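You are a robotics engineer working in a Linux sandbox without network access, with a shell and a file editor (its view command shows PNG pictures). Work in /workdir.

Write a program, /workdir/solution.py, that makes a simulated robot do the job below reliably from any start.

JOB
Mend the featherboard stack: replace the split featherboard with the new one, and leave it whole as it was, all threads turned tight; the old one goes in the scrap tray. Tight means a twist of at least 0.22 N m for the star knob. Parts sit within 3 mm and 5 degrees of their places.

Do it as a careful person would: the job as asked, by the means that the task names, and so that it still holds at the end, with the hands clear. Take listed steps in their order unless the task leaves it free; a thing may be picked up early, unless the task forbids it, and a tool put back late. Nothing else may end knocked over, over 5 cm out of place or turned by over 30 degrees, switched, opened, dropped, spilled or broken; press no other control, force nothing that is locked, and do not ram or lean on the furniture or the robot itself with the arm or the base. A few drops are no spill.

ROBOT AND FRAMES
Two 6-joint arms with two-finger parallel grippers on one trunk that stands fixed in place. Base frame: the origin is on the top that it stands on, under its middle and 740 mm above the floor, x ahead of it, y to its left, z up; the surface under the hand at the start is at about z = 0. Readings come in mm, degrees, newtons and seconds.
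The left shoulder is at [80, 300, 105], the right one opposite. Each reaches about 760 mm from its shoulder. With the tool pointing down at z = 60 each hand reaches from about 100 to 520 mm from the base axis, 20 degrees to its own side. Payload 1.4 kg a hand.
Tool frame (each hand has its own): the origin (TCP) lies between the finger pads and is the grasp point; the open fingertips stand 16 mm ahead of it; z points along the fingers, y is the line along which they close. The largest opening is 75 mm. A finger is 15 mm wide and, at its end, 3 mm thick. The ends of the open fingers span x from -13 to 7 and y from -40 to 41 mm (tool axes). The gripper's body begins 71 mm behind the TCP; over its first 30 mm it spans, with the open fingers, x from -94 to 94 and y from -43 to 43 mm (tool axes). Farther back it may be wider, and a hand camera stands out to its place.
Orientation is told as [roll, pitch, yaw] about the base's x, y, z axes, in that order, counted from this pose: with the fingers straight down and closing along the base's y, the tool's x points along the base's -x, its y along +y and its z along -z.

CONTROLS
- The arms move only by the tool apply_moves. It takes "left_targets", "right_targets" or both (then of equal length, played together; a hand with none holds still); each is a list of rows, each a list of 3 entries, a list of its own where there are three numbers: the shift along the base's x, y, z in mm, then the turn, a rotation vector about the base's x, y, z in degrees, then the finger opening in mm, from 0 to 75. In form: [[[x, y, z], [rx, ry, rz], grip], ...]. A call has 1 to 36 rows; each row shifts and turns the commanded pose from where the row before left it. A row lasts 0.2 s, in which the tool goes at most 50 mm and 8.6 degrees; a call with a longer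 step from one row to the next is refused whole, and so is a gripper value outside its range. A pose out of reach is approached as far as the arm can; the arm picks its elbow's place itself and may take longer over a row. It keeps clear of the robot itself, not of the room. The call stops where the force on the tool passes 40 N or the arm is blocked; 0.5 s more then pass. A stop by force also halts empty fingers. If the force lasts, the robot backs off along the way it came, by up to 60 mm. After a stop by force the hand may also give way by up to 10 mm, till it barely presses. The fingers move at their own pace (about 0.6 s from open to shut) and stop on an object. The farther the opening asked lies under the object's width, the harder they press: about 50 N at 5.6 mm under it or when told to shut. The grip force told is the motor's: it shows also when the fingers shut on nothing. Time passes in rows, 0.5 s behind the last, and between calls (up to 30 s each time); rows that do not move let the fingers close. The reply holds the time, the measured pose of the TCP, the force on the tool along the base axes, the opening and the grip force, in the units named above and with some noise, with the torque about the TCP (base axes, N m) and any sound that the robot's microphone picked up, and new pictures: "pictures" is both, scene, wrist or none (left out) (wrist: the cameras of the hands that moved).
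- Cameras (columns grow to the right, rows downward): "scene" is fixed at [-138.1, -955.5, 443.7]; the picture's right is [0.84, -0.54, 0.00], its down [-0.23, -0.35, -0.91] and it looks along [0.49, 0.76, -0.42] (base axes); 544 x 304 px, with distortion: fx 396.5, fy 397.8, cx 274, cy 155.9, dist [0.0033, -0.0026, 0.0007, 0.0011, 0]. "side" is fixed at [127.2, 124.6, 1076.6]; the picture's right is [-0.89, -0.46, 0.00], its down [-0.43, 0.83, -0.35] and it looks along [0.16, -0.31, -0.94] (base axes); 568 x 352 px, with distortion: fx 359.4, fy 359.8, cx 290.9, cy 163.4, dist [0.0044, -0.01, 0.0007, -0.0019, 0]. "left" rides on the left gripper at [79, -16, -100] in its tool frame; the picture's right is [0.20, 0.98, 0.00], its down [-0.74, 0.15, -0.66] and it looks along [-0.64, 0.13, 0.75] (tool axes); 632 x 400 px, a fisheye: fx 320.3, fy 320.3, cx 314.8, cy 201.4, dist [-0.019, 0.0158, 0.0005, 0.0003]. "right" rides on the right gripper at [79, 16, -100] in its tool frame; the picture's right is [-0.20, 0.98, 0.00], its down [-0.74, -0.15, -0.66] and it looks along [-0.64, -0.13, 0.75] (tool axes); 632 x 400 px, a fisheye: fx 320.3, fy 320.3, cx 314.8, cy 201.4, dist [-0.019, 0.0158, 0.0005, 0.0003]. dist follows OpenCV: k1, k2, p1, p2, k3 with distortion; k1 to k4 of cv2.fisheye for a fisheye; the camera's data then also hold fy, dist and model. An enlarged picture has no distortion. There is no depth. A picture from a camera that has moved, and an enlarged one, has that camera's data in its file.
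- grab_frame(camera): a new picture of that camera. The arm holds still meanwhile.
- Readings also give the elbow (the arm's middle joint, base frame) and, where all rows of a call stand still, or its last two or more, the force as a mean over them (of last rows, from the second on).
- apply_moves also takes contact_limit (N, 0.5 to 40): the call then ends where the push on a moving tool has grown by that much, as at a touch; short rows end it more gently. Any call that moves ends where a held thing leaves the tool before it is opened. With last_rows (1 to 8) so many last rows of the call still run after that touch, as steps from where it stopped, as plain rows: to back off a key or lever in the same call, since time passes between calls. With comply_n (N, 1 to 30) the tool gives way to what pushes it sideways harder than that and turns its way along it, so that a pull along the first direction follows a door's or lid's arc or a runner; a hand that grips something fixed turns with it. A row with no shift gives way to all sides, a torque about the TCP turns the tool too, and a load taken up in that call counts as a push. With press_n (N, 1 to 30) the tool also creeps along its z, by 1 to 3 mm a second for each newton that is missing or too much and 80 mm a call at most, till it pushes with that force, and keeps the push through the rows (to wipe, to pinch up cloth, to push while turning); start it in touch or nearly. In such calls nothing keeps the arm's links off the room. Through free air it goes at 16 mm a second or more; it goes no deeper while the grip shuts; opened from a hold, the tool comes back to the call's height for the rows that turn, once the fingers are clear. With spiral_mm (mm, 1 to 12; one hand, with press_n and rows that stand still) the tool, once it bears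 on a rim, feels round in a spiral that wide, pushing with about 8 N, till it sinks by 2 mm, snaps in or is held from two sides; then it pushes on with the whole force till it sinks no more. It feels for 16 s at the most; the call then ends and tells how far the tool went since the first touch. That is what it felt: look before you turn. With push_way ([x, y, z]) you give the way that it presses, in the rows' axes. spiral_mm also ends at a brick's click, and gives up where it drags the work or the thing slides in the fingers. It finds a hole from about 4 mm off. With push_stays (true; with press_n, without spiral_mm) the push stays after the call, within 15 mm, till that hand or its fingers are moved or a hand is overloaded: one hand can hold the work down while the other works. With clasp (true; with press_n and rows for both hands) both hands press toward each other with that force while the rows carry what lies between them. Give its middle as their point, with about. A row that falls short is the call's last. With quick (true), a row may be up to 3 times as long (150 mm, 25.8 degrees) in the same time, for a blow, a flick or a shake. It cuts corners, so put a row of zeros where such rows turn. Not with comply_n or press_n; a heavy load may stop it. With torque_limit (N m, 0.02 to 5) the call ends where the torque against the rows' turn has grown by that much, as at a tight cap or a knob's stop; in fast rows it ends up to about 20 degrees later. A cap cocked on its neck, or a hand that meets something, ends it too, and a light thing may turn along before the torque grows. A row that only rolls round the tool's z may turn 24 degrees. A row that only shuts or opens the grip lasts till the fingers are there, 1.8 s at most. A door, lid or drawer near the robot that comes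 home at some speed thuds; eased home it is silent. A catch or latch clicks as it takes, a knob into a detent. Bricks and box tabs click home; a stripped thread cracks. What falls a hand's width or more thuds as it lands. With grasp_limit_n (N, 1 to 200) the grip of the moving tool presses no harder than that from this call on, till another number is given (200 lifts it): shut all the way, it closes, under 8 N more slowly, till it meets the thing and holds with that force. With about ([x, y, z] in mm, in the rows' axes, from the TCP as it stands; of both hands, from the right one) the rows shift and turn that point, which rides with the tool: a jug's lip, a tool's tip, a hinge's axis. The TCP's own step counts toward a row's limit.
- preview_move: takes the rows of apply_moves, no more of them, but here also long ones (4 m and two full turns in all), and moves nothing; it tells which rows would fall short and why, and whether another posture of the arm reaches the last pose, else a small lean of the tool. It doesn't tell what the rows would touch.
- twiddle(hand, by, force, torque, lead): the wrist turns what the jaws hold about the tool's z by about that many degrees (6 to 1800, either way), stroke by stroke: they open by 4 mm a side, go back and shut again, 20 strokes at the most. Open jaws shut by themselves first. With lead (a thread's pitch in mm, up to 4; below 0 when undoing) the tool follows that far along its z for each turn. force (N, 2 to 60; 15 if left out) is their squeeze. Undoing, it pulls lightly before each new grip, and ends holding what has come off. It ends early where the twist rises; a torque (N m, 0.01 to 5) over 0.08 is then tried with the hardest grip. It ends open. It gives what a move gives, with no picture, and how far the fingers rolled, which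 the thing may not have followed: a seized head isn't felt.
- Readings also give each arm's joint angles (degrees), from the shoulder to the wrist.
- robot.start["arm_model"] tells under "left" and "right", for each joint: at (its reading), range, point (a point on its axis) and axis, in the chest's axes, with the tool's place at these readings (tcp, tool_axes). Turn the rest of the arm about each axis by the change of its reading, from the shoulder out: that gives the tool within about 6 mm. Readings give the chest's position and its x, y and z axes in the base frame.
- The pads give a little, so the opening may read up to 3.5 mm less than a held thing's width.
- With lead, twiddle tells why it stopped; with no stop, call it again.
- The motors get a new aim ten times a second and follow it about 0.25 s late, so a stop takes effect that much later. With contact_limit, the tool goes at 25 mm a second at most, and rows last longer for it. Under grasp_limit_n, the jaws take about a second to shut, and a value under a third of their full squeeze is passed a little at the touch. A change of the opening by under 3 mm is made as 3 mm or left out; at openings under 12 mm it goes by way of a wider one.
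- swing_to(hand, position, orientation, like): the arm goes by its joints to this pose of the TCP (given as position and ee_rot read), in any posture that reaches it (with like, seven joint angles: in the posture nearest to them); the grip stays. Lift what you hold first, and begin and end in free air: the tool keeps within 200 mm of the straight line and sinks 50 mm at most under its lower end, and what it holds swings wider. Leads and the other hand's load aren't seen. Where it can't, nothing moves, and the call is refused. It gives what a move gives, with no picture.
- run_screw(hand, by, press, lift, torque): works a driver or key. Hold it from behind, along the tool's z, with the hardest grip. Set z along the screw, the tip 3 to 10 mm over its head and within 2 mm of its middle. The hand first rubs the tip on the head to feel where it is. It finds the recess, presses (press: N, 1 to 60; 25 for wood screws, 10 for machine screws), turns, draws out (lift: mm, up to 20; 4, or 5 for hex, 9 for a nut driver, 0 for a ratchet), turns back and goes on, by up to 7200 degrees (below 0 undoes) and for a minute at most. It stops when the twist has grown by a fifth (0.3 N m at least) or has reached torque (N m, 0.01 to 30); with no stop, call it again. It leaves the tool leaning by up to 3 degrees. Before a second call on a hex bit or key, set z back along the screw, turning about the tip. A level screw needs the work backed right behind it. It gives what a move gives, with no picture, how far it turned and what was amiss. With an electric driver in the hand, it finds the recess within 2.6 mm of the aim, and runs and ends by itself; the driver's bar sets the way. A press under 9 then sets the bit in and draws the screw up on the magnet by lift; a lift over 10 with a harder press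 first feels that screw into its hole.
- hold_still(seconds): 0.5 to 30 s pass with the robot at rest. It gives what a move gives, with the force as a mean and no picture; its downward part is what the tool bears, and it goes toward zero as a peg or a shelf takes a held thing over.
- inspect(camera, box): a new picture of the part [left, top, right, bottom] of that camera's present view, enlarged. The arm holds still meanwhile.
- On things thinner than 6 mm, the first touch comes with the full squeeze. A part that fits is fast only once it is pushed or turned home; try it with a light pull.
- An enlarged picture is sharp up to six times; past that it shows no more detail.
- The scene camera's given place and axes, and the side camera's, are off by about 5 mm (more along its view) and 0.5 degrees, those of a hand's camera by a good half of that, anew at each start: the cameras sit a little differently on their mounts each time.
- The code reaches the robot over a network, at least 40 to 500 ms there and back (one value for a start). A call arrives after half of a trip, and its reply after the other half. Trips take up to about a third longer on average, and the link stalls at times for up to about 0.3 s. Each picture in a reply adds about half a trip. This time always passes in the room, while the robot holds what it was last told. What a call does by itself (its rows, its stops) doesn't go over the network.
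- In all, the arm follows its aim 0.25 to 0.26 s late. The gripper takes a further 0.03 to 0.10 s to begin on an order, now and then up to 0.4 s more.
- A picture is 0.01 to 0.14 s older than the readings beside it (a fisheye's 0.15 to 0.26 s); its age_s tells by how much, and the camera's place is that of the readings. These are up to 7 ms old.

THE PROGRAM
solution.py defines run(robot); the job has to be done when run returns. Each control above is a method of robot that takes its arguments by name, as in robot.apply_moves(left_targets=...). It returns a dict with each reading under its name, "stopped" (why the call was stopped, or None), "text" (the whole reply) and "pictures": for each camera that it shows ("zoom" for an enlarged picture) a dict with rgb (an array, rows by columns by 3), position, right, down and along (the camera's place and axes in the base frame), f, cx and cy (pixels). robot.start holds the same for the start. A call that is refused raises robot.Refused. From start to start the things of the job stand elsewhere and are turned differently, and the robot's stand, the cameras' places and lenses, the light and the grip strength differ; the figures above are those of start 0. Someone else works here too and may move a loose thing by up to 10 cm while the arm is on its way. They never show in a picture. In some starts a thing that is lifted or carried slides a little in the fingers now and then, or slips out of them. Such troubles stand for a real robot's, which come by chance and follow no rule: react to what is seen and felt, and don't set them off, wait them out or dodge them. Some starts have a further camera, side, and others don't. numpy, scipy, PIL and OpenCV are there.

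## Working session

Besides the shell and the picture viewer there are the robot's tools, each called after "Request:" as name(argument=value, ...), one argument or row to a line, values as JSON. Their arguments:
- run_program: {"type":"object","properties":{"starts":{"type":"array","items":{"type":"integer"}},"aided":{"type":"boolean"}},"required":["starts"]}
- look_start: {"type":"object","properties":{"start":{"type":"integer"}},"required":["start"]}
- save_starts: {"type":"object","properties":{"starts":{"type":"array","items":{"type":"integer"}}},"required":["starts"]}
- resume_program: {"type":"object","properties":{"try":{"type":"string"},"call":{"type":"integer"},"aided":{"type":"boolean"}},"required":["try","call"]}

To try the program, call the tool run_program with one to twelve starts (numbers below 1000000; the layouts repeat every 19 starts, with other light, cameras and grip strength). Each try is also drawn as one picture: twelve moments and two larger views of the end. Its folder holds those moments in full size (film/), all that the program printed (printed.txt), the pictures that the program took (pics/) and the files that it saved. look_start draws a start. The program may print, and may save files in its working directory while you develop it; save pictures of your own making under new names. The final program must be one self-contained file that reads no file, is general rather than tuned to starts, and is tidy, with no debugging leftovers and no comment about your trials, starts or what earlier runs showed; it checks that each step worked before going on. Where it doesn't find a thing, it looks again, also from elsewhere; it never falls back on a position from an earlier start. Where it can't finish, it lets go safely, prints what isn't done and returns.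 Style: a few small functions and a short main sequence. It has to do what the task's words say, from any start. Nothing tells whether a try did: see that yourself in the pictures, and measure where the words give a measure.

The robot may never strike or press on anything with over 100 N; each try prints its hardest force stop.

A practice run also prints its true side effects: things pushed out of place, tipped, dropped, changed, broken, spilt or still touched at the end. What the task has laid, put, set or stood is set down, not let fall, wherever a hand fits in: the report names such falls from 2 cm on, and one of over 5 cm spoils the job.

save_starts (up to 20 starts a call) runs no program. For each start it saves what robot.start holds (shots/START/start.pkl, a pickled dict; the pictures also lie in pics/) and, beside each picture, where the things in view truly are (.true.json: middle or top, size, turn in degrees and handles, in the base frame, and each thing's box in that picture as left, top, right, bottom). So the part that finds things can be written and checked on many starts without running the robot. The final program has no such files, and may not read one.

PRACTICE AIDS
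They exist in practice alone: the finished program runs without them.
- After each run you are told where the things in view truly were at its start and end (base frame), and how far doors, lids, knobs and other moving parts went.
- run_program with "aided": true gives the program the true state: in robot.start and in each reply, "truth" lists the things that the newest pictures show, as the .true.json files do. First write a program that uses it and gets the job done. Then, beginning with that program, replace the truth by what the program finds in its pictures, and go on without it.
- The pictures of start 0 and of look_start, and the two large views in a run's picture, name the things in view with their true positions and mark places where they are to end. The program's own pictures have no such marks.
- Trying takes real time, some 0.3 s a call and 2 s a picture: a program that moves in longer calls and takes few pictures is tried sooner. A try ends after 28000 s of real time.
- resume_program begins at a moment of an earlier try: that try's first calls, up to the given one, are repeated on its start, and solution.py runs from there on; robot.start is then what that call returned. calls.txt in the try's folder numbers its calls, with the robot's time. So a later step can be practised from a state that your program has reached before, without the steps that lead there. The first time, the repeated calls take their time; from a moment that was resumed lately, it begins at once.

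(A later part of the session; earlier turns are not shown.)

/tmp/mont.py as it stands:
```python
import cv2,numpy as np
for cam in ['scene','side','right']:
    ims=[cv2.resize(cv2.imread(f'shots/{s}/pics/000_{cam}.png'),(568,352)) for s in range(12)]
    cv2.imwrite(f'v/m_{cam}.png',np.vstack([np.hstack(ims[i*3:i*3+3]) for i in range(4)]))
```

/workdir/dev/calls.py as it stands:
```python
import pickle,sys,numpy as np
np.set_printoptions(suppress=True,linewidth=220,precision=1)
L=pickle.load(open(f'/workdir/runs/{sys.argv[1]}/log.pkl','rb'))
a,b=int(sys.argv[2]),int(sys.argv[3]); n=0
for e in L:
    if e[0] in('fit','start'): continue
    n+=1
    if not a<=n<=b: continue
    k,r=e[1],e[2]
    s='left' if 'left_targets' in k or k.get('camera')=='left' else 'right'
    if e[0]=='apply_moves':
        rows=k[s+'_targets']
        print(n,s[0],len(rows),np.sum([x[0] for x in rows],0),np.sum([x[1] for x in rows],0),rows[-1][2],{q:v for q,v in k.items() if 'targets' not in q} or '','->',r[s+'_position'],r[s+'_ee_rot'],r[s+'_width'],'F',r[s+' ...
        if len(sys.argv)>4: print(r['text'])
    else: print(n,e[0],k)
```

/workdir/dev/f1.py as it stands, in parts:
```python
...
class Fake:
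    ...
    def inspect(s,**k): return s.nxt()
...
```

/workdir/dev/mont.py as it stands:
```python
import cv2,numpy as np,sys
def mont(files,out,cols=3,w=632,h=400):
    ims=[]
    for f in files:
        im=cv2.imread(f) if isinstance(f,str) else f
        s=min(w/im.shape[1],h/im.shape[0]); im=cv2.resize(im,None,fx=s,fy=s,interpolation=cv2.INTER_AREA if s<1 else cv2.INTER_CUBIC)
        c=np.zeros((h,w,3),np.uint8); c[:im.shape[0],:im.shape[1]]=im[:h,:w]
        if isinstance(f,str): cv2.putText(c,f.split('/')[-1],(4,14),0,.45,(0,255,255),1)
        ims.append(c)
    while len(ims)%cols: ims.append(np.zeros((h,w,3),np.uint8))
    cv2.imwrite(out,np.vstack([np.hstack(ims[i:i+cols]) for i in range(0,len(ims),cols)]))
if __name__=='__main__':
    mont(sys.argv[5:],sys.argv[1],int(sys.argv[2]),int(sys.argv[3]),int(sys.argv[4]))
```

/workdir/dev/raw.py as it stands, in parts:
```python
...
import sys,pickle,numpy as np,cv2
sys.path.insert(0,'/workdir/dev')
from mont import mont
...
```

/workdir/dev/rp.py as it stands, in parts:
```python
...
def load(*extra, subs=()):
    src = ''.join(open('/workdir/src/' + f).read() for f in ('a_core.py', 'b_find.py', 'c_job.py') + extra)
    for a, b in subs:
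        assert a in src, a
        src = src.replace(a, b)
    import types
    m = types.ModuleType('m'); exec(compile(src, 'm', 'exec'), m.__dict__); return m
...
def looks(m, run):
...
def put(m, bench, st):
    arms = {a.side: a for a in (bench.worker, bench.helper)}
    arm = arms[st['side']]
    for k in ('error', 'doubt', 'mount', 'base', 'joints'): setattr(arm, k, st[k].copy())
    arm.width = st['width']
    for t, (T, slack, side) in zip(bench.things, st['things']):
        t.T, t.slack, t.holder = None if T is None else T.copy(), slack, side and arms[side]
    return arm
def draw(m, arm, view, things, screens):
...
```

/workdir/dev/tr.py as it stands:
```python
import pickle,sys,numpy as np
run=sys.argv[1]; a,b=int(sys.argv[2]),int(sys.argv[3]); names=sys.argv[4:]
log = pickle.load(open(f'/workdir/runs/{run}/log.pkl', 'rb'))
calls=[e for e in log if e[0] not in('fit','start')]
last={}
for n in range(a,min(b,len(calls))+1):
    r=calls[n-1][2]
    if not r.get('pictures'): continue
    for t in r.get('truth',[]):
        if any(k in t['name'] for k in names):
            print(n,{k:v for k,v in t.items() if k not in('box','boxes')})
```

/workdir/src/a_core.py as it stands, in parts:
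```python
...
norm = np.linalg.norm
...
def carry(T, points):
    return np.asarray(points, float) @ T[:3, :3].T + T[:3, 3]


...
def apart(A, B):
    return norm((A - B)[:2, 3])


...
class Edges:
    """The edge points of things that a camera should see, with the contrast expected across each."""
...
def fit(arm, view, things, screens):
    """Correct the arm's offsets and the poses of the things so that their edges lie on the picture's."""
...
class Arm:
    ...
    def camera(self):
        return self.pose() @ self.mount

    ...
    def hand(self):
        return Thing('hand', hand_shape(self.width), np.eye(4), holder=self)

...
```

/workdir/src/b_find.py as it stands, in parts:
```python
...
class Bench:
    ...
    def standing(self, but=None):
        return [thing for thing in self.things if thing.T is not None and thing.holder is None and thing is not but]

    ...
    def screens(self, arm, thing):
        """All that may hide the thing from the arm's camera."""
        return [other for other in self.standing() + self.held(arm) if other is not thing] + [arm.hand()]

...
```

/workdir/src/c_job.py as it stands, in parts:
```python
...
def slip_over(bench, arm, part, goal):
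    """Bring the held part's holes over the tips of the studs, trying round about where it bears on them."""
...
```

View /workdir/v/a.png

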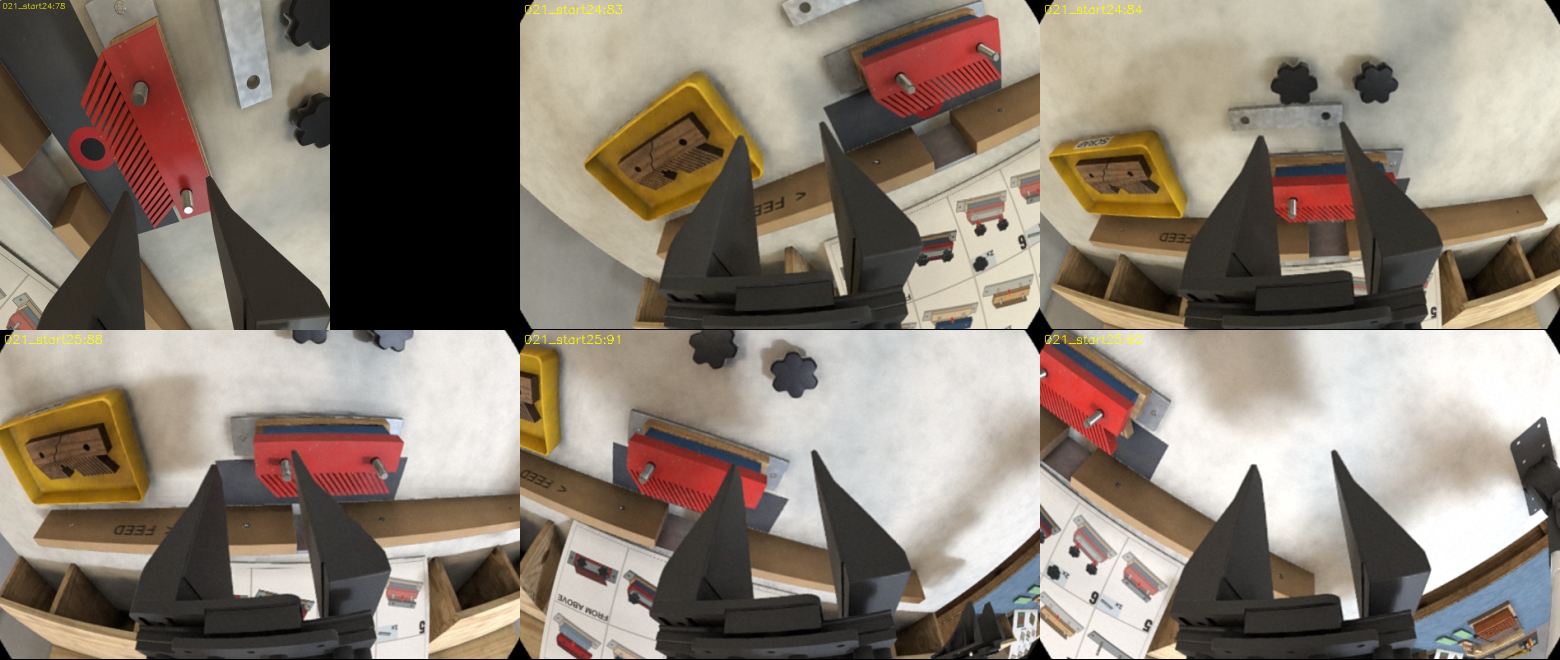

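View /workdir/v/b.png

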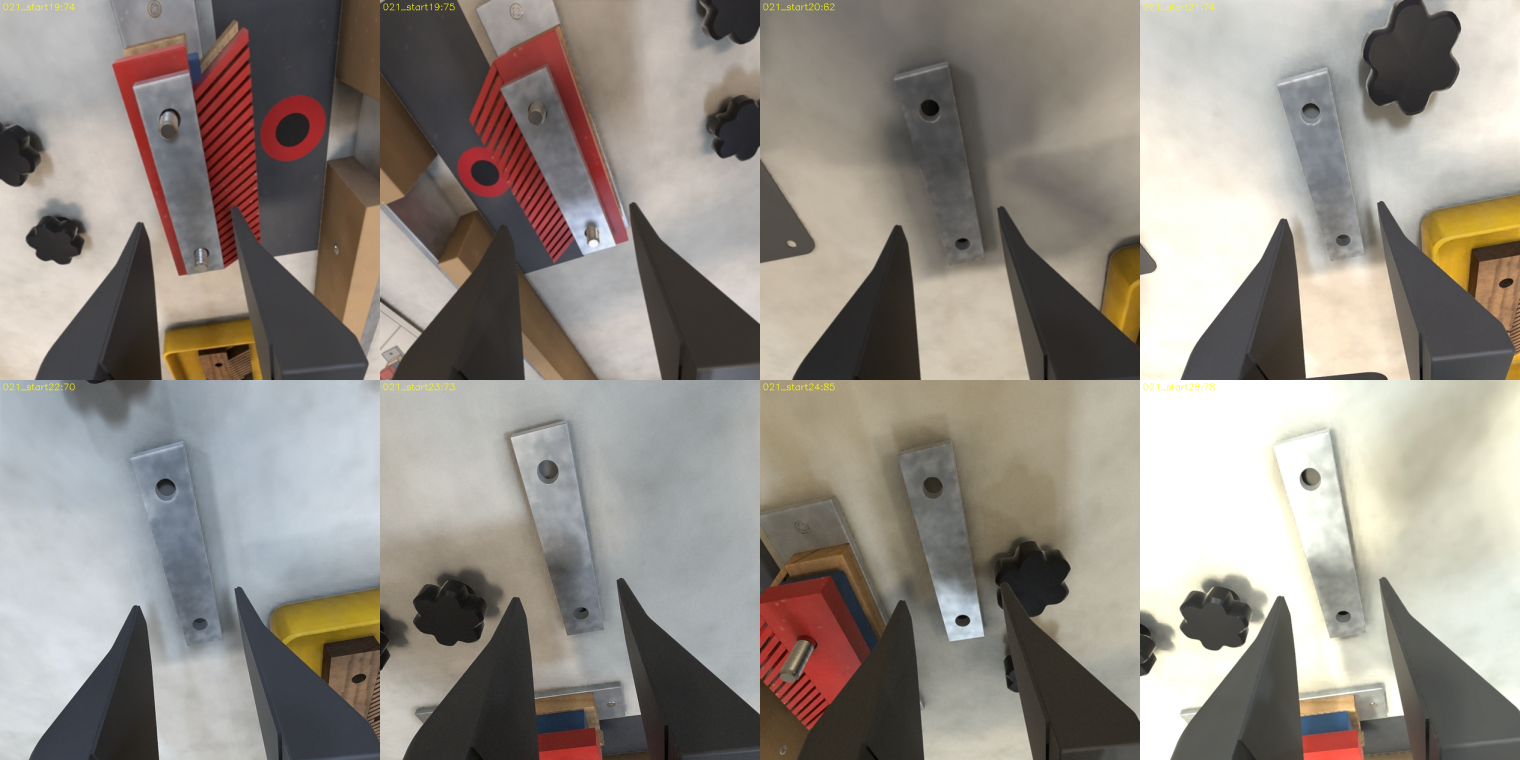

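```bash
cd /workdir && cp -r src src_old3 && cat > dev/r5.py <<'E'
import sys; sys.path.insert(0,'/workdir/dev')
from rp import *
from mont import mont
m=load()
ims=[]
for run,ns in (('021_start19',(74,75)),('021_start20',(63,))):
  for bench,e,view in looks(m,run):
    if e['n'] in ns:
        arm=put(m,bench,e['post'])
        im=draw(m,arm,view,[bench.bar],bench.screens(arm,bench.bar))
        E=m.Edges(view,arm.camera(),[bench.bar],bench.screens(arm,bench.bar))
        lo,hi=np.int32(E.pixel.min(0))-20,np.int32(E.pixel.max(0))+20
        print(view.image.shape,view.f,np.linalg.norm(E.P,axis=1).mean())
        ims.append(im[max(lo[1],0):hi[1],max(lo[0],0):hi[0]])
print(arm.limits, arm.zero)
mont(ims,'v/a.png',3,520,900)
E
python3 dev/r5.py
```

```text
(632, 632, 3) 505.4 168.62005006463764Traceback (most recent call last):
  File "/workdir/dev/r5.py", line 10, in <module>
    im=draw(m,arm,view,[bench.bar],bench.screens(arm,bench.bar))
  File "/workdir/dev/rp.py", line 32, in draw
    e = m.Edges(view, arm.camera(), things, screens)
  File "m", line 266, in __init__
ValueError: matmul: Input operand 1 does not have enough dimensions (has 0, gufunc core with signature (n?,k),(k,m?)->(n?,m?) requires 1)
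```

View /workdir/v/a.png

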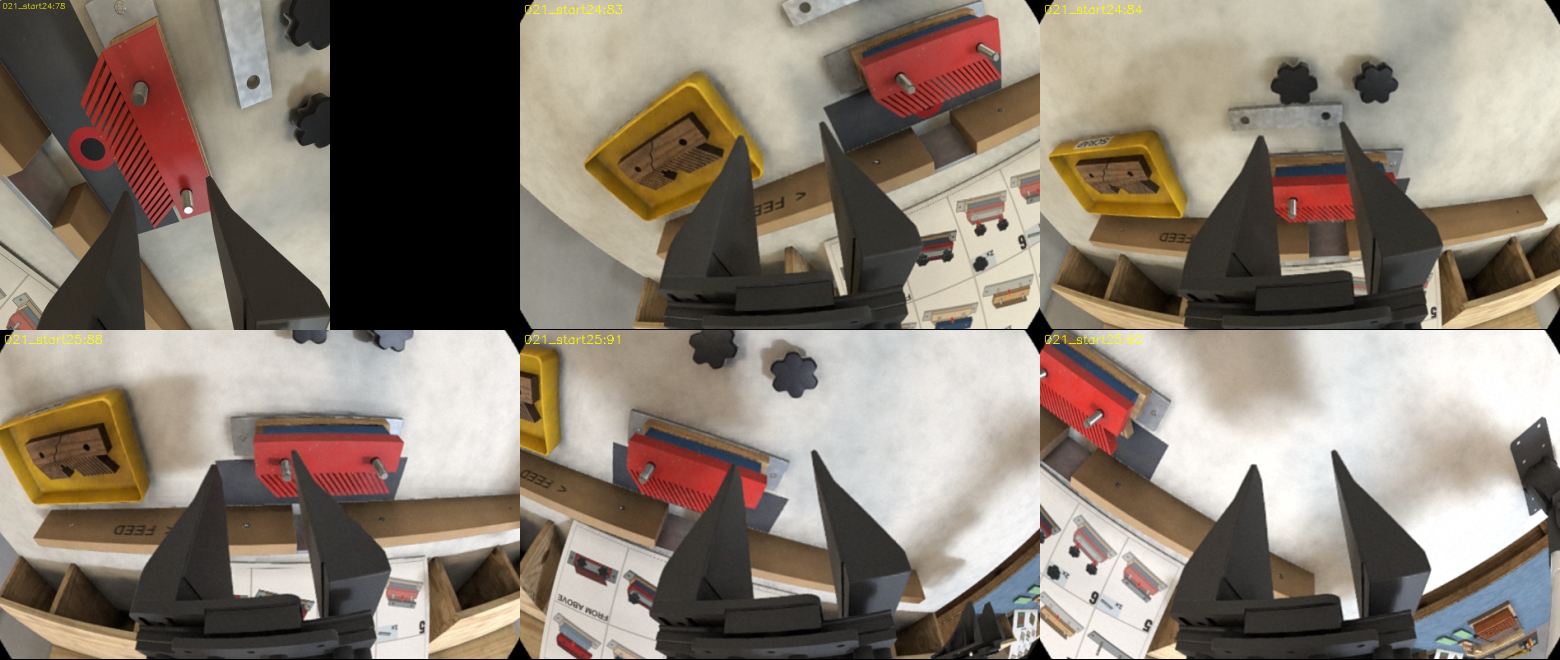

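```bash
cd /workdir && sed -i "s/        arm=put(m,bench,e\['post'\])/        arm=put(m,bench,e['post'])\n        if bench.bar.T is None: bench.bar.T=bench.bar.seat\n        for _ in range(2): m.fit(arm,view,[bench.bar],bench.screens(arm,bench.bar))\n        print(bench.bar.match,m.gap(bench.bar.T,bench.bar.seat).round(1))/" dev/r5.py && python3 dev/r5.py
```

```text
0.6532258064516129 [ 0.3 -0.1  0.   0.   0.   0.1]
(632, 632, 3) 505.4 168.30927102789022
0.9885057471264368 [0.6 0.6 2.7 0.2 2.2 0.1]
(632, 632, 3) 505.4 182.68133625372064
0.8098159509202454 [-160.8 -121.   -52.     0.     0.    -0.2]
(632, 632, 3) 505.4 154.88627677003134
[[-148.  173.]
 [ -88.  118.]
 [   2.  175.]
 [ -88.   88.]
 [   2.  178.]
 [-118.  118.]] [ 0.34 26.34 72.95 82.69 89.82  0.37]
```

View /workdir/v/a.png

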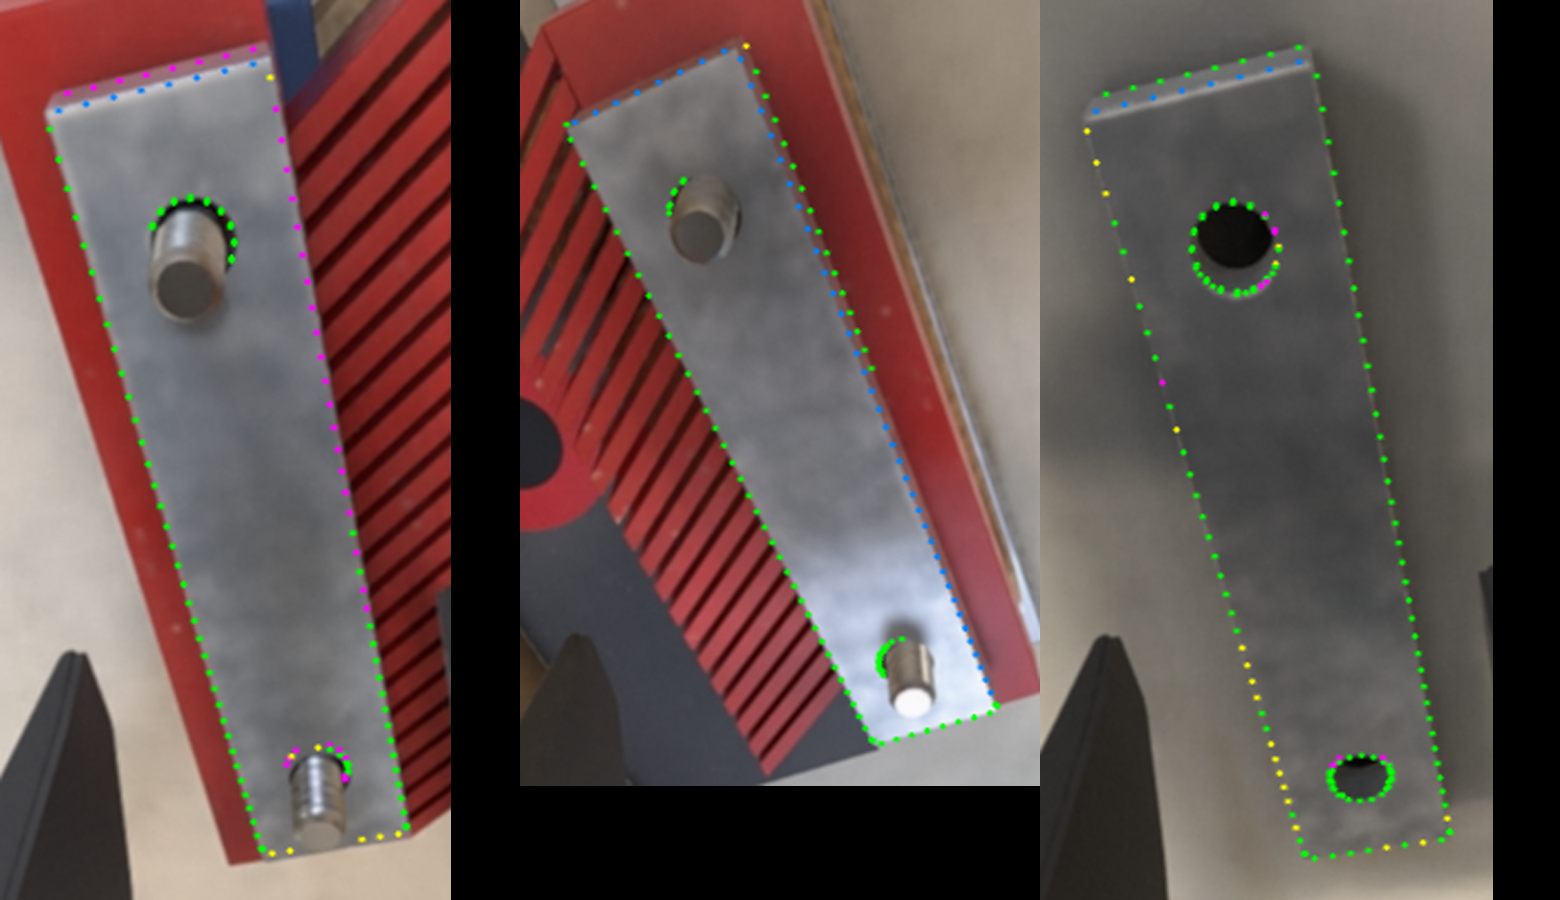

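```bash
cd /workdir && grep -n -E "look 7[2-6] |stack clamp" runs/021_start19/dbg.txt | cut -c1-230; python3 dev/tr.py 021_start19 340 372 'clamp bar' | cut -c1-260; for s in 20 21 22 23 24 26; do echo == $s; grep -A14 "> stack clamp" runs/021_start$s/dbg.txt | grep -B1 CHECKPOINT | cut -c1-200; done
```

```text
128:> stack clamp bar (-110.6 -137.5 32.5 -0.0 0.3 0.1) c341 t660.7
130:  look 72 c343 r (-1.9 -1.2 102.7 -90.4 -0.1 -0.2) moved (-0.5 -0.4 0.6) [st 0.87/290] [tray 0.20/15] [red 0.78/64] [knob 0.94/93] [knob 0.78/41] [*bar 0.83/128]
131:  look 73 c345 r (0.2 -0.3 101.6 -90.1 0.1 0.2) moved (-0.0 -0.3 0.1) [st 0.86/292] [tray 0.19/16] [red 0.78/63] [knob 0.95/91] [knob 0.76/37] [*bar 0.89/128]
133:  look 74 c355 r (0.7 1.5 106.2 -89.9 0.1 0.8) moved (-0.2 1.1 -0.1) [st 0.83/289] [tray 0.30/27] [old 0.56/25] [red 0.80/105] [bar 0.52/129] [knob 0.93/91] [knob 0.73/41]
137:  look 75 c359 r (0.6 0.1 124.3 79.5 0.0 0.3) moved (0.2 0.2 -0.1) [st 0.78/403] [new 0.98/44] [red 0.45/110] [knob 0.77/52]
140:  look 76 c361 r (-10.2 1.1 135.7 10.7 -0.0 -0.1) moved (-0.0 0.4 0.2) [st 0.82/593] [tray 0.83/87 (1.8 -0.7 0.0 -0.4)] [old 0.71/120] [new 0.82/98] [sp 0.96/49] [red 0.83/127]
341 {'name': 'clamp bar', 'centre': [240.0, -387.0, 37.0], 'size': [112.0, 24.0, 8.0], 'yaw': -90.0, 'tilt': 0, 'foot_top_z': [33.0, 41.0]}
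343 {'name': 'clamp bar', 'centre': [348.0, -251.0, 87.0], 'size': [112.0, 24.0, 8.0], 'yaw': -90.0, 'tilt': 0, 'foot_top_z': [82.0, 91.0]}
345 {'name': 'clamp bar', 'centre': [350.0, -250.0, 86.0], 'size': [112.0, 24.0, 8.0], 'yaw': -90.0, 'tilt': 0, 'foot_top_z': [82.0, 90.0]}
355 {'name': 'clamp bar', 'centre': [351.0, -249.0, 59.0], 'size': [112.0, 24.0, 8.0], 'yaw': -90.0, 'tilt': 2, 'foot_top_z': [54.0, 63.0]}
359 {'name': 'clamp bar', 'centre': [351.0, -249.0, 59.0], 'size': [112.0, 24.0, 8.0], 'yaw': -90.0, 'tilt': 2, 'foot_top_z': [54.0, 63.0]}
361 {'name': 'clamp bar', 'centre': [351.0, -249.0, 59.0], 'size': [112.0, 24.0, 8.0], 'yaw': -90.0, 'tilt': 2, 'foot_top_z': [54.0, 63.0]}
363 {'name': 'clamp bar', 'centre': [351.0, -249.0, 59.0], 'size': [112.0, 24.0, 8.0], 'yaw': -90.0, 'tilt': 2, 'foot_top_z': [54.0, 63.0]}
365 {'name': 'clamp bar', 'centre': [351.0, -249.0, 59.0], 'size': [112.0, 24.0, 8.0], 'yaw': -90.0, 'tilt': 2, 'foot_top_z': [54.0, 63.0]}
367 {'name': 'clamp bar', 'centre': [351.0, -249.0, 59.0], 'size': [112.0, 24.0, 8.0], 'yaw': -90.0, 'tilt': 2, 'foot_top_z': [54.0, 63.0]}
369 {'name': 'clamp bar', 'centre': [351.0, -249.0, 59.0], 'size': [112.0, 24.0, 8.0], 'yaw': -90.0, 'tilt': 2, 'foot_top_z': [54.0, 63.0]}
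371 {'name': 'clamp bar', 'centre': [351.0, -249.0, 59.0], 'size': [112.0, 24.0, 8.0], 'yaw': -90.0, 'tilt': 2, 'foot_top_z': [54.0, 63.0]}
== 20
  look 68 c332 r (0.4 0.8 104.6 -90.0 0.4 0.4) moved (-0.2 0.7 -0.1) [st 0.75/286] [tray 0.17/35] [old 0.81/67] [red 0.83/108] [bar 0.99/127]
CHECKPOINT clamp bar 332
== 21
  look 80 c389 r (1.5 -2.5 106.6 -89.8 1.0 2.0) moved (0.1 -0.1 0.1) [st 0.83/290] [tray 0.48/29] [red 0.78/106] [bar 0.85/128] [knob 0.00/96]
CHECKPOINT clamp bar 389
== 22
  look 76 c372 r (0.7 -1.3 104.9 -90.7 1.3 1.1) moved (-0.1 0.0 0.3) [st 0.81/294] [tray 0.50/38] [old 0.81/42] [red 0.87/103] [bar 0.98/128] [knob 0.94/88]
CHECKPOINT clamp bar 372
== 23
  look 79 c368 r (1.1 -1.0 108.8 -90.4 0.1 0.3) moved (0.2 -0.6 0.1) [st 0.87/265] [tray 0.47/34] [old 0.84/69] [new 0.93/15] [red 0.95/96] [bar 0.87/121] [knob 0.75/51] [knob 0.94/83]
CHECKPOINT clamp bar 368
== 24
  look 91 c401 r (-0.7 0.9 106.8 89.6 0.1 -0.1) moved (-0.4 0.7 -0.2) [st 0.82/333] [red 0.89/79] [bar 0.93/126] [knob 0.38/16] [knob 0.82/51]
CHECKPOINT clamp bar 401
== 26
  look 84 c405 r (-0.8 0.5 107.2 -90.8 0.1 0.5) moved (0.2 -1.3 -0.0) [st 0.80/272] [tray 0.59/37 (-1.5 -0.4 0.0 1.4)] [old 0.40/15] [red 0.86/107] [bar 0.98/133] [knob 0.76/59] [knob 0.94/65]
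CHECKPOINT clamp bar 405
```

```bash
cd /workdir && python3 dev/calls.py 021_start19 345 355; grep CHECKPOINT runs/021_start19/dbg.txt runs/021_start23/dbg.txt | tail -12; python3 dev/calls.py 021_start23 360 368;  python3 dev/calls.py 021_start22 365 372; cat src/x12.py
```

```text
345 inspect {'camera': 'right', 'box': [160, 0, 470, 310]}
346 r 2 [-0.1  0.2 -2.8] [-0.   0.1  0. ] 0.0  -> [350.8, -246.7, 102.5] [3.3, 4.1, -89.9] 23.0 F [0.3, -0.1, -0.8] Tz 0.0 669.2 
347 r 2 [-0.2  0.2 -0.7] [-0.   0.1 -0. ] 0.0  -> [350.8, -246.7, 102.5] [3.2, 4.1, -89.9] 23.0 F [-0.8, 0.7, -0.1] Tz 0.0 670.3 
348 r 2 [-0.2  0.2 -0.7] [-0.  0. -0.] 0.0  -> [349.7, -246.7, 100.9] [3.0, 4.1, -89.9] 23.0 F [-0.5, 0.6, -1.0] Tz -0.01 671.5 
349 r 2 [0.4 0.2 0.1] [-0.  -0.1 -0. ] 0.0  -> [349.7, -245.8, 100.9] [3.0, 4.1, -89.9] 23.0 F [0.1, -0.3, -0.3] Tz 0.01 672.6 
350 r 5 [  0.3  -0.2 -10.9] [-0.  -0.1 -0. ] 0.0  -> [350.6, -246.1, 90.2] [3.3, 4.1, -89.9] 23.0 F [0.2, 0.4, 0.2] Tz 0.01 674.3 
351 r 5 [ -0.1   0.  -20. ] [ 0. -0.  0.] 0.0  -> [351.2, -245.5, 77.2] [3.4, 4.1, -89.8] 23.0 F [0.0, -1.3, 6.8] Tz 0.0 676.1 
352 r 3 [-0.  0. -7.] [-0. -0.  0.] 0.0  -> [350.8, -245.5, 76.9] [4.1, 4.1, -89.7] 23.0 F [-1.0, -1.8, 10.1] Tz -0.05 677.4 
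353 r 5 [ 0.5  0.8 13.8] [ 0.1 -1.   0.1] 40.0  -> [350.2, -244.4, 77.9] [4.2, 4.0, -89.7] 40.0 F [-0.6, 0.0, 0.1] Tz 0.05 679.3 
354 r 4 [ 0.2 -0.  35. ] [-0. -0. -0.] 40.0  -> [351.2, -245.8, 109.5] [4.0, 4.0, -89.9] 40.0 F [-1.6, 0.0, -0.7] Tz -0.01 680.8 
355 inspect {'camera': 'right', 'box': [160, 0, 470, 310]}
runs/021_start23/dbg.txt:CHECKPOINT star knob 114
runs/021_start23/dbg.txt:CHECKPOINT star knob 189
runs/021_start23/dbg.txt:CHECKPOINT clamp bar 208
runs/021_start23/dbg.txt:CHECKPOINT red featherboard 224
runs/021_start23/dbg.txt:CHECKPOINT spacer 242
runs/021_start23/dbg.txt:CHECKPOINT apart 263
runs/021_start23/dbg.txt:CHECKPOINT new featherboard 295
runs/021_start23/dbg.txt:CHECKPOINT spacer 317
runs/021_start23/dbg.txt:CHECKPOINT red featherboard 341
runs/021_start23/dbg.txt:CHECKPOINT clamp bar 368
runs/021_start23/dbg.txt:CHECKPOINT knob 461
runs/021_start23/dbg.txt:CHECKPOINT knob 540
360 inspect {'camera': 'right', 'box': [160, 0, 470, 310]}
361 r 2 [-0.5 -0.3 -2.3] [ 0.2  0.1 -0.1] 0.0  -> [351.6, -253.0, 94.6] [-2.8, -1.2, -91.6] 23.1 F [1.0, -0.6, 0.5] Tz -0.01 703.5 
362 r 2 [-0.3  0.   0.3] [ 0.1 -0.   0. ] 0.0  -> [351.6, -253.0, 94.6] [-2.8, -1.2, -91.6] 23.1 F [0.2, 0.5, 0.4] Tz 0.03 704.6 
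363 r 2 [-0.3  0.   0.3] [ 0.1 -0.   0. ] 0.0  -> [351.2, -252.8, 94.6] [-2.9, -1.3, -91.6] 23.1 F [-0.1, 0.7, -0.8] Tz 0.02 705.7 
364 r 5 [ -0.2  -0.1 -10.7] [ 0.1 -0.1  0. ] 0.0  -> [350.9, -251.7, 85.3] [-2.6, -1.1, -91.6] 23.1 F [1.1, 0.1, 0.4] Tz -0.01 707.4 
365 r 5 [ -0.1  -0.  -20. ] [ 0.  0. -0.] 0.0  -> [351.4, -251.8, 69.9] [-2.4, -1.1, -91.6] 23.1 F [0.7, -0.4, 2.4] Tz 0.01 709.1 
366 r 4 [0.5 1.2 5.8] [-0.1 -0.4 -0. ] 40.0  -> [351.3, -251.7, 70.2] [-2.4, -0.9, -91.7] 39.9 F [-0.5, -0.1, -0.2] Tz -0.01 711.0 
367 r 4 [ 0.3  0.  35. ] [-0.  0.  0.] 40.0  -> [351.7, -251.7, 103.7] [-2.6, -0.9, -91.7] 39.9 F [-0.5, -0.2, -0.5] Tz 0.0 712.5 
368 inspect {'camera': 'right', 'box': [160, 0, 470, 310]}
365 r 2 [-0.9 -0.1 -0.3] [ 0.1 -0.   0. ] 0.0  -> [351.8, -253.2, 93.8] [1.5, 0.8, -91.5] 23.0 F [-0.9, -1.1, -0.8] Tz -0.01 689.1 
366 r 2 [-0.3  0.3  0.5] [ 0.1 -0.1  0. ] 0.0  -> [351.8, -253.3, 94.2] [1.6, 0.8, -91.6] 23.0 F [-0.2, 0.4, 0.3] Tz 0.02 690.2 
367 r 2 [-0.3  0.4  0.3] [ 0.1 -0.   0.1] 0.0  -> [351.5, -252.7, 94.4] [1.6, 0.8, -91.5] 23.0 F [0.3, -0.2, -0.7] Tz 0.03 691.4 
368 r 5 [ -0.2   0.1 -10.8] [ 0.1 -0.   0. ] 0.0  -> [351.6, -252.6, 85.0] [2.0, 1.1, -91.5] 23.0 F [0.3, -0.4, -0.1] Tz -0.03 693.1 
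369 r 5 [ -0.1  -0.  -20. ] [ 0.  0. -0.] 0.0  -> [351.6, -252.6, 68.6] [2.1, 1.1, -91.5] 23.0 F [0.2, 0.5, 2.2] Tz 0.02 695.0 
370 r 3 [ 0.4 -0.1  4.9] [ 0.1 -0.4 -0. ] 40.0  -> [351.6, -252.0, 69.2] [2.1, 1.3, -91.5] 40.2 F [0.7, 0.7, -0.9] Tz -0.01 696.5 
371 r 4 [ 0.1  0.  35. ] [ 0. -0.  0.] 40.0  -> [352.0, -252.9, 103.1] [2.1, 1.3, -91.6] 40.2 F [0.0, -0.3, -1.2] Tz 0.03 698.1 
372 inspect {'camera': 'right', 'box': [160, 0, 470, 310]}


def run(robot):
    arm = Arm(robot, 'right')
    arm.go(at_height(arm.pose(), 132)); arm.go(vantage(arm, 0, 230, 100))
    _p('foot', arm.foot())
    texts = set()
    for b in (0, 45):
      for z in (20, 60):
        _p('bearing', b, 'z', z)
        for r in range(90, 200, 10):
            line = ''
            for rel in range(-110, 111, 22):
                H = vantage(arm, b, r, z); H = hand_pose(H[:3, 3], b + rel)
                aim = arm.aim; rows = arm.rows([raised(H, 100 - z), H], 40); arm.aim = aim
                t = robot.preview_move(right_targets=rows[:36])['text']
                bad = 'short' in t and 'no row' not in t.lower()
                if len(texts) < 8 and t[:40] not in texts: texts.add(t[:40]); _p('TEXT', t[:400])
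                line += f' {"X" if bad else "."}{arm.room(H):4.0f}'
            _p(f'r {r:3d}', line)
```

```bash
cd /workdir && cat > solution.py <<'E'
import numpy as np
def run(robot):
    def mv(*ds, g=0.0):
        r = robot.apply_moves(right_targets=[[list(map(float, d)), [0, 0, 0], g] for d in ds] + [[[0, 0, 0], [0, 0, 0], g]])
        print(np.sum(ds, 0).round(1), r['right_position'], r['right_contact_force'])
    def see():
        r = robot.inspect(camera='right', box=[160, 0, 470, 310])
        print([(t['centre'], t['tilt'], t['foot_top_z']) for t in r['truth'] if 'bar' in t['name']])
    see()
    mv((0, 0, 8))
    p = np.zeros(3)
    for a in range(0, 361, 45):
        q = 2.5 * np.array([np.cos(np.radians(a)), np.sin(np.radians(a)), 0])
        mv(q - p); p = q
    mv(-p)
    see()
E
```

```text
(no output)
```

Request:
resume_program(
  try="021_start19",
  call=352,
  aided=true,
)

```text
start 19: the program ran to its end; ended at 690 s after 13 calls; force stops 0; side effects: feather bar is still touched; picture: runs/022_start19/film.png
truly, at the start (base frame, mm): new featherboard middle [327.0, -47.0, 7.0], turned -3.0 degrees; spacer block middle [350.0, -250.0, 29.0], turned -90.0 degrees; red featherboard middle [359.0, -250.0, 45.0], turned -90.0 degrees; clamp bar middle [350.0, -250.0, 56.0], turned -90.0 degrees; star knob middle [350.0, -210.0, 73.0], turned -90.0 degrees; star knob middle [350.0, -290.0, 73.0], turned -90.0 degrees; split featherboard middle [359.0, -250.0, 13.0], turned -90.0 degrees; scrap tray top [345.0, -540.0, 4.0], turned -90.0 degrees; scrap tray middle [345.0, -540.0, 16.0], turned -90.0 degrees; leaflet middle [706.0, -225.0, 133.0], turned -88.0 degrees
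truly, at the end (base frame, mm): new featherboard middle [359.0, -249.0, 13.0], turned -91.0 degrees; spacer block middle [350.0, -250.0, 29.0], turned -90.0 degrees; red featherboard middle [360.0, -250.0, 45.0], turned -90.0 degrees; clamp bar middle [351.0, -249.0, 59.0], turned -90.0 degrees; star knob middle [241.0, -220.0, 13.0], turned 90.0 degrees; star knob middle [240.0, -290.0, 13.0], turned 90.0 degrees; split featherboard middle [345.0, -542.0, 11.0], turned -90.0 degrees; scrap tray top [345.0, -540.0, 4.0], turned -90.0 degrees; scrap tray middle [345.0, -540.0, 16.0], turned -90.0 degrees; leaflet middle [706.0, -225.0, 133.0], turned -88.0 degrees
[([351.0, -249.0, 59.0], 1, [54.0, 63.0])]
[0 0 8] [350.8, -245.6, 77.4] [-1.1, -0.9, 3.1]
[2.5 0.  0. ] [351.4, -247.0, 77.0] [-2.3, 0.1, 3.9]
[-0.7  1.8  0. ] [351.1, -245.7, 77.1] [-0.2, -0.1, 4.7]
[-1.8  0.7  0. ] [351.0, -245.3, 77.2] [0.8, -1.6, 4.7]
[-1.8 -0.7  0. ] [350.8, -245.4, 77.4] [1.8, -1.2, 4.0]
[-0.7 -1.8  0. ] [350.8, -246.1, 77.4] [1.0, -0.2, 3.9]
[ 0.7 -1.8  0. ] [350.7, -246.9, 77.3] [-0.1, 0.3, 4.3]
[ 1.8 -0.7  0. ] [350.8, -246.9, 77.2] [-1.9, 0.3, 3.8]
[1.8 0.7 0. ] [350.9, -246.5, 77.2] [-1.4, 0.0, 3.3]
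[0.7 1.8 0. ] [351.2, -245.6, 77.2] [-1.7, -0.3, 2.0]
[-2.5  0.   0. ] [351.1, -245.6, 77.3] [-1.4, -1.5, 3.8]
[([351.0, -249.0, 59.0], 0, [54.0, 63.0])]
```

```bash
cd /workdir && cat > solution.py <<'E'
import numpy as np
def run(robot):
    def mv(*ds, g=0.0):
        r = robot.apply_moves(right_targets=[[list(map(float, d)), [0, 0, 0], g] for d in ds] + [[[0, 0, 0], [0, 0, 0], g]])
        print(np.sum(ds, 0).round(1), r['right_position'], r['right_contact_force'])
    def see():
        r = robot.inspect(camera='right', box=[160, 0, 470, 310])
        print([(t['centre'], t['tilt'], t['foot_top_z']) for t in r['truth'] if 'bar' in t['name']])
    mv((0, 0, 9))
    p = np.zeros(3)
    for a in range(0, 361, 45):
        q = 5 * np.array([np.cos(np.radians(a)), np.sin(np.radians(a)), 0])
        mv(q - p); p = q
    mv(-p)
    see()
E
```

```text
(no output)
```

Request:
resume_program(
  try="021_start19",
  call=352,
  aided=true,
)

```text
start 19: the program ran to its end; ended at 690 s after 12 calls; force stops 0; side effects: feather bar is still touched; picture: runs/023_start19/film.png
truly, at the start (base frame, mm): new featherboard middle [327.0, -47.0, 7.0], turned -3.0 degrees; spacer block middle [350.0, -250.0, 29.0], turned -90.0 degrees; red featherboard middle [359.0, -250.0, 45.0], turned -90.0 degrees; clamp bar middle [350.0, -250.0, 56.0], turned -90.0 degrees; star knob middle [350.0, -210.0, 73.0], turned -90.0 degrees; star knob middle [350.0, -290.0, 73.0], turned -90.0 degrees; split featherboard middle [359.0, -250.0, 13.0], turned -90.0 degrees; scrap tray top [345.0, -540.0, 4.0], turned -90.0 degrees; scrap tray middle [345.0, -540.0, 16.0], turned -90.0 degrees; leaflet middle [706.0, -225.0, 133.0], turned -88.0 degrees
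truly, at the end (base frame, mm): new featherboard middle [359.0, -249.0, 13.0], turned -91.0 degrees; spacer block middle [350.0, -250.0, 29.0], turned -90.0 degrees; red featherboard middle [360.0, -250.0, 45.0], turned -90.0 degrees; clamp bar middle [351.0, -251.0, 56.0], turned -90.0 degrees; star knob middle [241.0, -220.0, 13.0], turned 90.0 degrees; star knob middle [240.0, -290.0, 13.0], turned 90.0 degrees; split featherboard middle [345.0, -542.0, 11.0], turned -90.0 degrees; scrap tray top [345.0, -540.0, 4.0], turned -90.0 degrees; scrap tray middle [345.0, -540.0, 16.0], turned -90.0 degrees; leaflet middle [706.0, -225.0, 133.0], turned -88.0 degrees
[0 0 9] [350.6, -245.5, 77.5] [-0.3, -0.7, 1.1]
[5. 0. 0.] [351.3, -246.5, 77.2] [-1.5, -0.7, 2.1]
[-1.5  3.5  0. ] [351.1, -245.2, 77.0] [-0.7, -2.4, 3.6]
[-3.5  1.5  0. ] [351.0, -244.7, 77.0] [0.5, -1.6, 4.2]
[-3.5 -1.5  0. ] [349.2, -244.8, 75.9] [1.7, -1.7, 2.2]
[-1.5 -3.5  0. ] [349.4, -246.0, 75.5] [0.2, -0.6, 2.5]
[ 1.5 -3.5  0. ] [349.3, -248.2, 75.2] [0.6, 0.3, 1.2]
[ 3.5 -1.5  0. ] [350.1, -248.9, 75.2] [-1.4, 0.3, 0.7]
[3.5 1.5 0. ] [351.3, -248.2, 74.9] [-2.2, 0.1, 1.3]
[1.5 3.5 0. ] [351.4, -246.6, 74.6] [-1.5, -1.4, 0.9]
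[-5.  0.  0.] [351.0, -246.7, 74.8] [0.8, -0.9, 1.8]
[([351.0, -251.0, 56.0], 0, [52.0, 60.0])]
```

```bash
cd /workdir && cat > dev/r6.py <<'E'
import sys,re; sys.path.insert(0,'/workdir/dev')
from rp import *
m=load()
np.set_printoptions(suppress=True,precision=1)
for s in range(19,27):
  run=f'021_start{s}'; txt=open(f'runs/{run}/dbg.txt').read()
  ns={int(n):name for name,n in re.findall(r'< slip_over.*\n(?:.*\n)??()  look (\d+) ',txt)}
  out=[]
  for bench,e,view in looks(m,run):
    if e['n'] in ns:
        arm=put(m,bench,e['pre'])
        on=[p for p in (bench.new,bench.spacer,bench.red,bench.bar) if p.T is not None and not p.holder and m.apart(p.T,p.seat)<5]
        if any(k.T is not None and m.apart(k.T,k.seat)<5 for k in bench.knobs): continue
        p=on[-1]; p.slack=np.array([1,1,2,1.5,1,.7])
        things=bench.standing(); d=arm.doubt
        for _ in range(2): arm.doubt=d; m.fit(arm,view,things,[arm.hand()])
        out.append(f"{p.name[:3]} {p.match:.2f} {m.carry(p.T,[(0,-40,0),(0,40,0)])[:,2]-p.seat[2,3]}")
  print(s,' | '.join(out))
E
python3 dev/r6.py
```

```text
19 new 0.89 [0.5 1.1] | spa 0.98 [-0.3  0. ] | red 0.88 [0.3 0.7] | cla 0.98 [3.1 3.9]
20 new 0.86 [0.4 0.9] | spa 0.93 [0. 0.] | red 0.78 [-0.3  0.1] | cla 0.97 [1.8 2. ]
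21 new 0.90 [0.5 0.8] | spa 0.97 [-0.3 -0.4] | red 0.85 [-0.2 -0.4] | cla 0.97 [2.7 1.1]
22 new 0.94 [-0.5  0.4] | spa 0.98 [-0.3 -1. ] | red 0.95 [-0.2 -1. ] | cla 1.00 [1.  0.4]
23 new 0.94 [0.4 0.5] | spa 0.94 [0.2 0.1] | red 0.94 [0.  0.2] | cla 0.98 [0.5 3. ]
24 new 0.89 [0.9 0.8] | spa 0.98 [0.3 0.3] | red 0.90 [0.4 0.6] | cla 0.93 [0.5 0.1]
25 new 0.93 [0.3 0.4] | spa 0.98 [0.1 0.2] | red 0.96 [0.  0.2]
26 new 0.86 [0.2 0.2] | spa 0.94 [-0.2 -0.6] | red 0.90 [0.1 0.5] | cla 0.98 [0.8 1.4]
```

```bash
cd /workdir && for a in "20 332" "21 389" "22 372" "23 368" "24 401" "26 405"; do set -- $a; python3 dev/tr.py 021_start$1 $2 $2 'clamp bar' | cut -c1-200; python3 dev/tr.py 021_start$1 $2 9999 'clamp bar' 'knob' | tail -3 | cut -c1-200;  grep "tighten True" runs/021_start$1/dbg.txt; done
```

```text
332 {'name': 'clamp bar', 'centre': [350.0, -249.0, 56.0], 'size': [112.0, 24.0, 8.0], 'yaw': -90.0, 'tilt': 0, 'foot_top_z': [52.0, 60.0]}
536 {'name': 'clamp bar', 'centre': [350.0, -249.0, 56.0], 'size': [112.0, 24.0, 8.0], 'yaw': -90.0, 'tilt': 0, 'foot_top_z': [52.0, 60.0]}
536 {'name': 'star knob', 'centre': [350.0, -210.0, 73.0], 'size': [39.0, 39.0, 27.0], 'yaw': 158.0, 'tilt': 0, 'foot_top_z': [60.0, 87.0]}
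536 {'name': 'star knob', 'centre': [350.0, -290.0, 73.0], 'size': [39.0, 39.0, 27.0], 'yaw': 140.0, 'tilt': 0, 'foot_top_z': [60.0, 87.0]}
  tighten True 0.67 z 60.5 c425
  tighten True 0.55 z 60.3 c522
  tighten True 0.59 z 59.7 c533
389 {'name': 'clamp bar', 'centre': [351.0, -200.0, 57.0], 'size': [112.0, 24.0, 8.0], 'yaw': -90.0, 'tilt': 2, 'foot_top_z': [52.0, 63.0]}
592 {'name': 'clamp bar', 'centre': [351.0, -200.0, 56.0], 'size': [112.0, 24.0, 8.0], 'yaw': -90.0, 'tilt': 0, 'foot_top_z': [52.0, 60.0]}
592 {'name': 'star knob', 'centre': [350.0, -160.0, 73.0], 'size': [39.0, 39.0, 27.0], 'yaw': 168.0, 'tilt': 0, 'foot_top_z': [60.0, 87.0]}
592 {'name': 'star knob', 'centre': [350.0, -240.0, 73.0], 'size': [39.0, 39.0, 27.0], 'yaw': 119.0, 'tilt': 0, 'foot_top_z': [60.0, 87.0]}
  tighten True 0.64 z 60.0 c486
  tighten True 0.55 z 61.1 c578
  tighten True 0.6 z 59.8 c589
372 {'name': 'clamp bar', 'centre': [350.0, -250.0, 56.0], 'size': [112.0, 24.0, 8.0], 'yaw': -90.0, 'tilt': 0, 'foot_top_z': [52.0, 60.0]}
577 {'name': 'clamp bar', 'centre': [350.0, -250.0, 56.0], 'size': [112.0, 24.0, 8.0], 'yaw': -90.0, 'tilt': 0, 'foot_top_z': [52.0, 60.0]}
577 {'name': 'star knob', 'centre': [350.0, -210.0, 73.0], 'size': [39.0, 39.0, 27.0], 'yaw': 160.0, 'tilt': 0, 'foot_top_z': [60.0, 87.0]}
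577 {'name': 'star knob', 'centre': [350.0, -290.0, 73.0], 'size': [39.0, 39.0, 27.0], 'yaw': 82.0, 'tilt': 0, 'foot_top_z': [60.0, 87.0]}
  tighten True 0.6 z 60.3 c462
  tighten True 0.61 z 61.1 c563
  tighten True 0.55 z 59.4 c574
368 {'name': 'clamp bar', 'centre': [351.0, -249.0, 57.0], 'size': [112.0, 24.0, 8.0], 'yaw': -90.0, 'tilt': 2, 'foot_top_z': [52.0, 63.0]}
551 {'name': 'clamp bar', 'centre': [351.0, -249.0, 57.0], 'size': [112.0, 24.0, 8.0], 'yaw': -90.0, 'tilt': 2, 'foot_top_z': [52.0, 63.0]}
551 {'name': 'star knob', 'centre': [350.0, -210.0, 76.0], 'size': [39.0, 39.0, 27.0], 'yaw': 164.0, 'tilt': 0, 'foot_top_z': [62.0, 89.0]}
551 {'name': 'star knob', 'centre': [350.0, -290.0, 74.0], 'size': [39.0, 39.0, 27.0], 'yaw': -98.0, 'tilt': 0, 'foot_top_z': [60.0, 87.0]}
  tighten True 0.57 z 60.8 c458
  tighten True 0.78 z 61.6 c537
  tighten True 0.67 z 59.9 c548
401 {'name': 'clamp bar', 'centre': [350.0, -250.0, 56.0], 'size': [112.0, 24.0, 8.0], 'yaw': -90.0, 'tilt': 0, 'foot_top_z': [52.0, 60.0]}
817 {'name': 'clamp bar', 'centre': [350.0, -250.0, 56.0], 'size': [112.0, 24.0, 8.0], 'yaw': -90.0, 'tilt': 0, 'foot_top_z': [52.0, 60.0]}
817 {'name': 'star knob', 'centre': [240.0, -210.0, 13.0], 'size': [39.0, 39.0, 27.0], 'yaw': 89.0, 'tilt': 0, 'foot_top_z': [0.0, 27.0]}
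817 {'name': 'star knob', 'centre': [233.0, -278.0, 15.0], 'size': [39.0, 39.0, 27.0], 'yaw': 80.0, 'tilt': 57, 'foot_top_z': [-12.0, 43.0]}
405 {'name': 'clamp bar', 'centre': [350.0, -249.0, 56.0], 'size': [112.0, 24.0, 8.0], 'yaw': -90.0, 'tilt': 0, 'foot_top_z': [52.0, 60.0]}
602 {'name': 'clamp bar', 'centre': [350.0, -249.0, 56.0], 'size': [112.0, 24.0, 8.0], 'yaw': -90.0, 'tilt': 0, 'foot_top_z': [52.0, 60.0]}
602 {'name': 'star knob', 'centre': [350.0, -210.0, 73.0], 'size': [39.0, 39.0, 27.0], 'yaw': 133.0, 'tilt': 0, 'foot_top_z': [60.0, 87.0]}
602 {'name': 'star knob', 'centre': [350.0, -290.0, 73.0], 'size': [39.0, 39.0, 27.0], 'yaw': 86.0, 'tilt': 0, 'foot_top_z': [60.0, 87.0]}
  tighten True 0.63 z 60.0 c492
  tighten True 0.55 z 60.9 c588
  tighten True 0.57 z 59.8 c599
```

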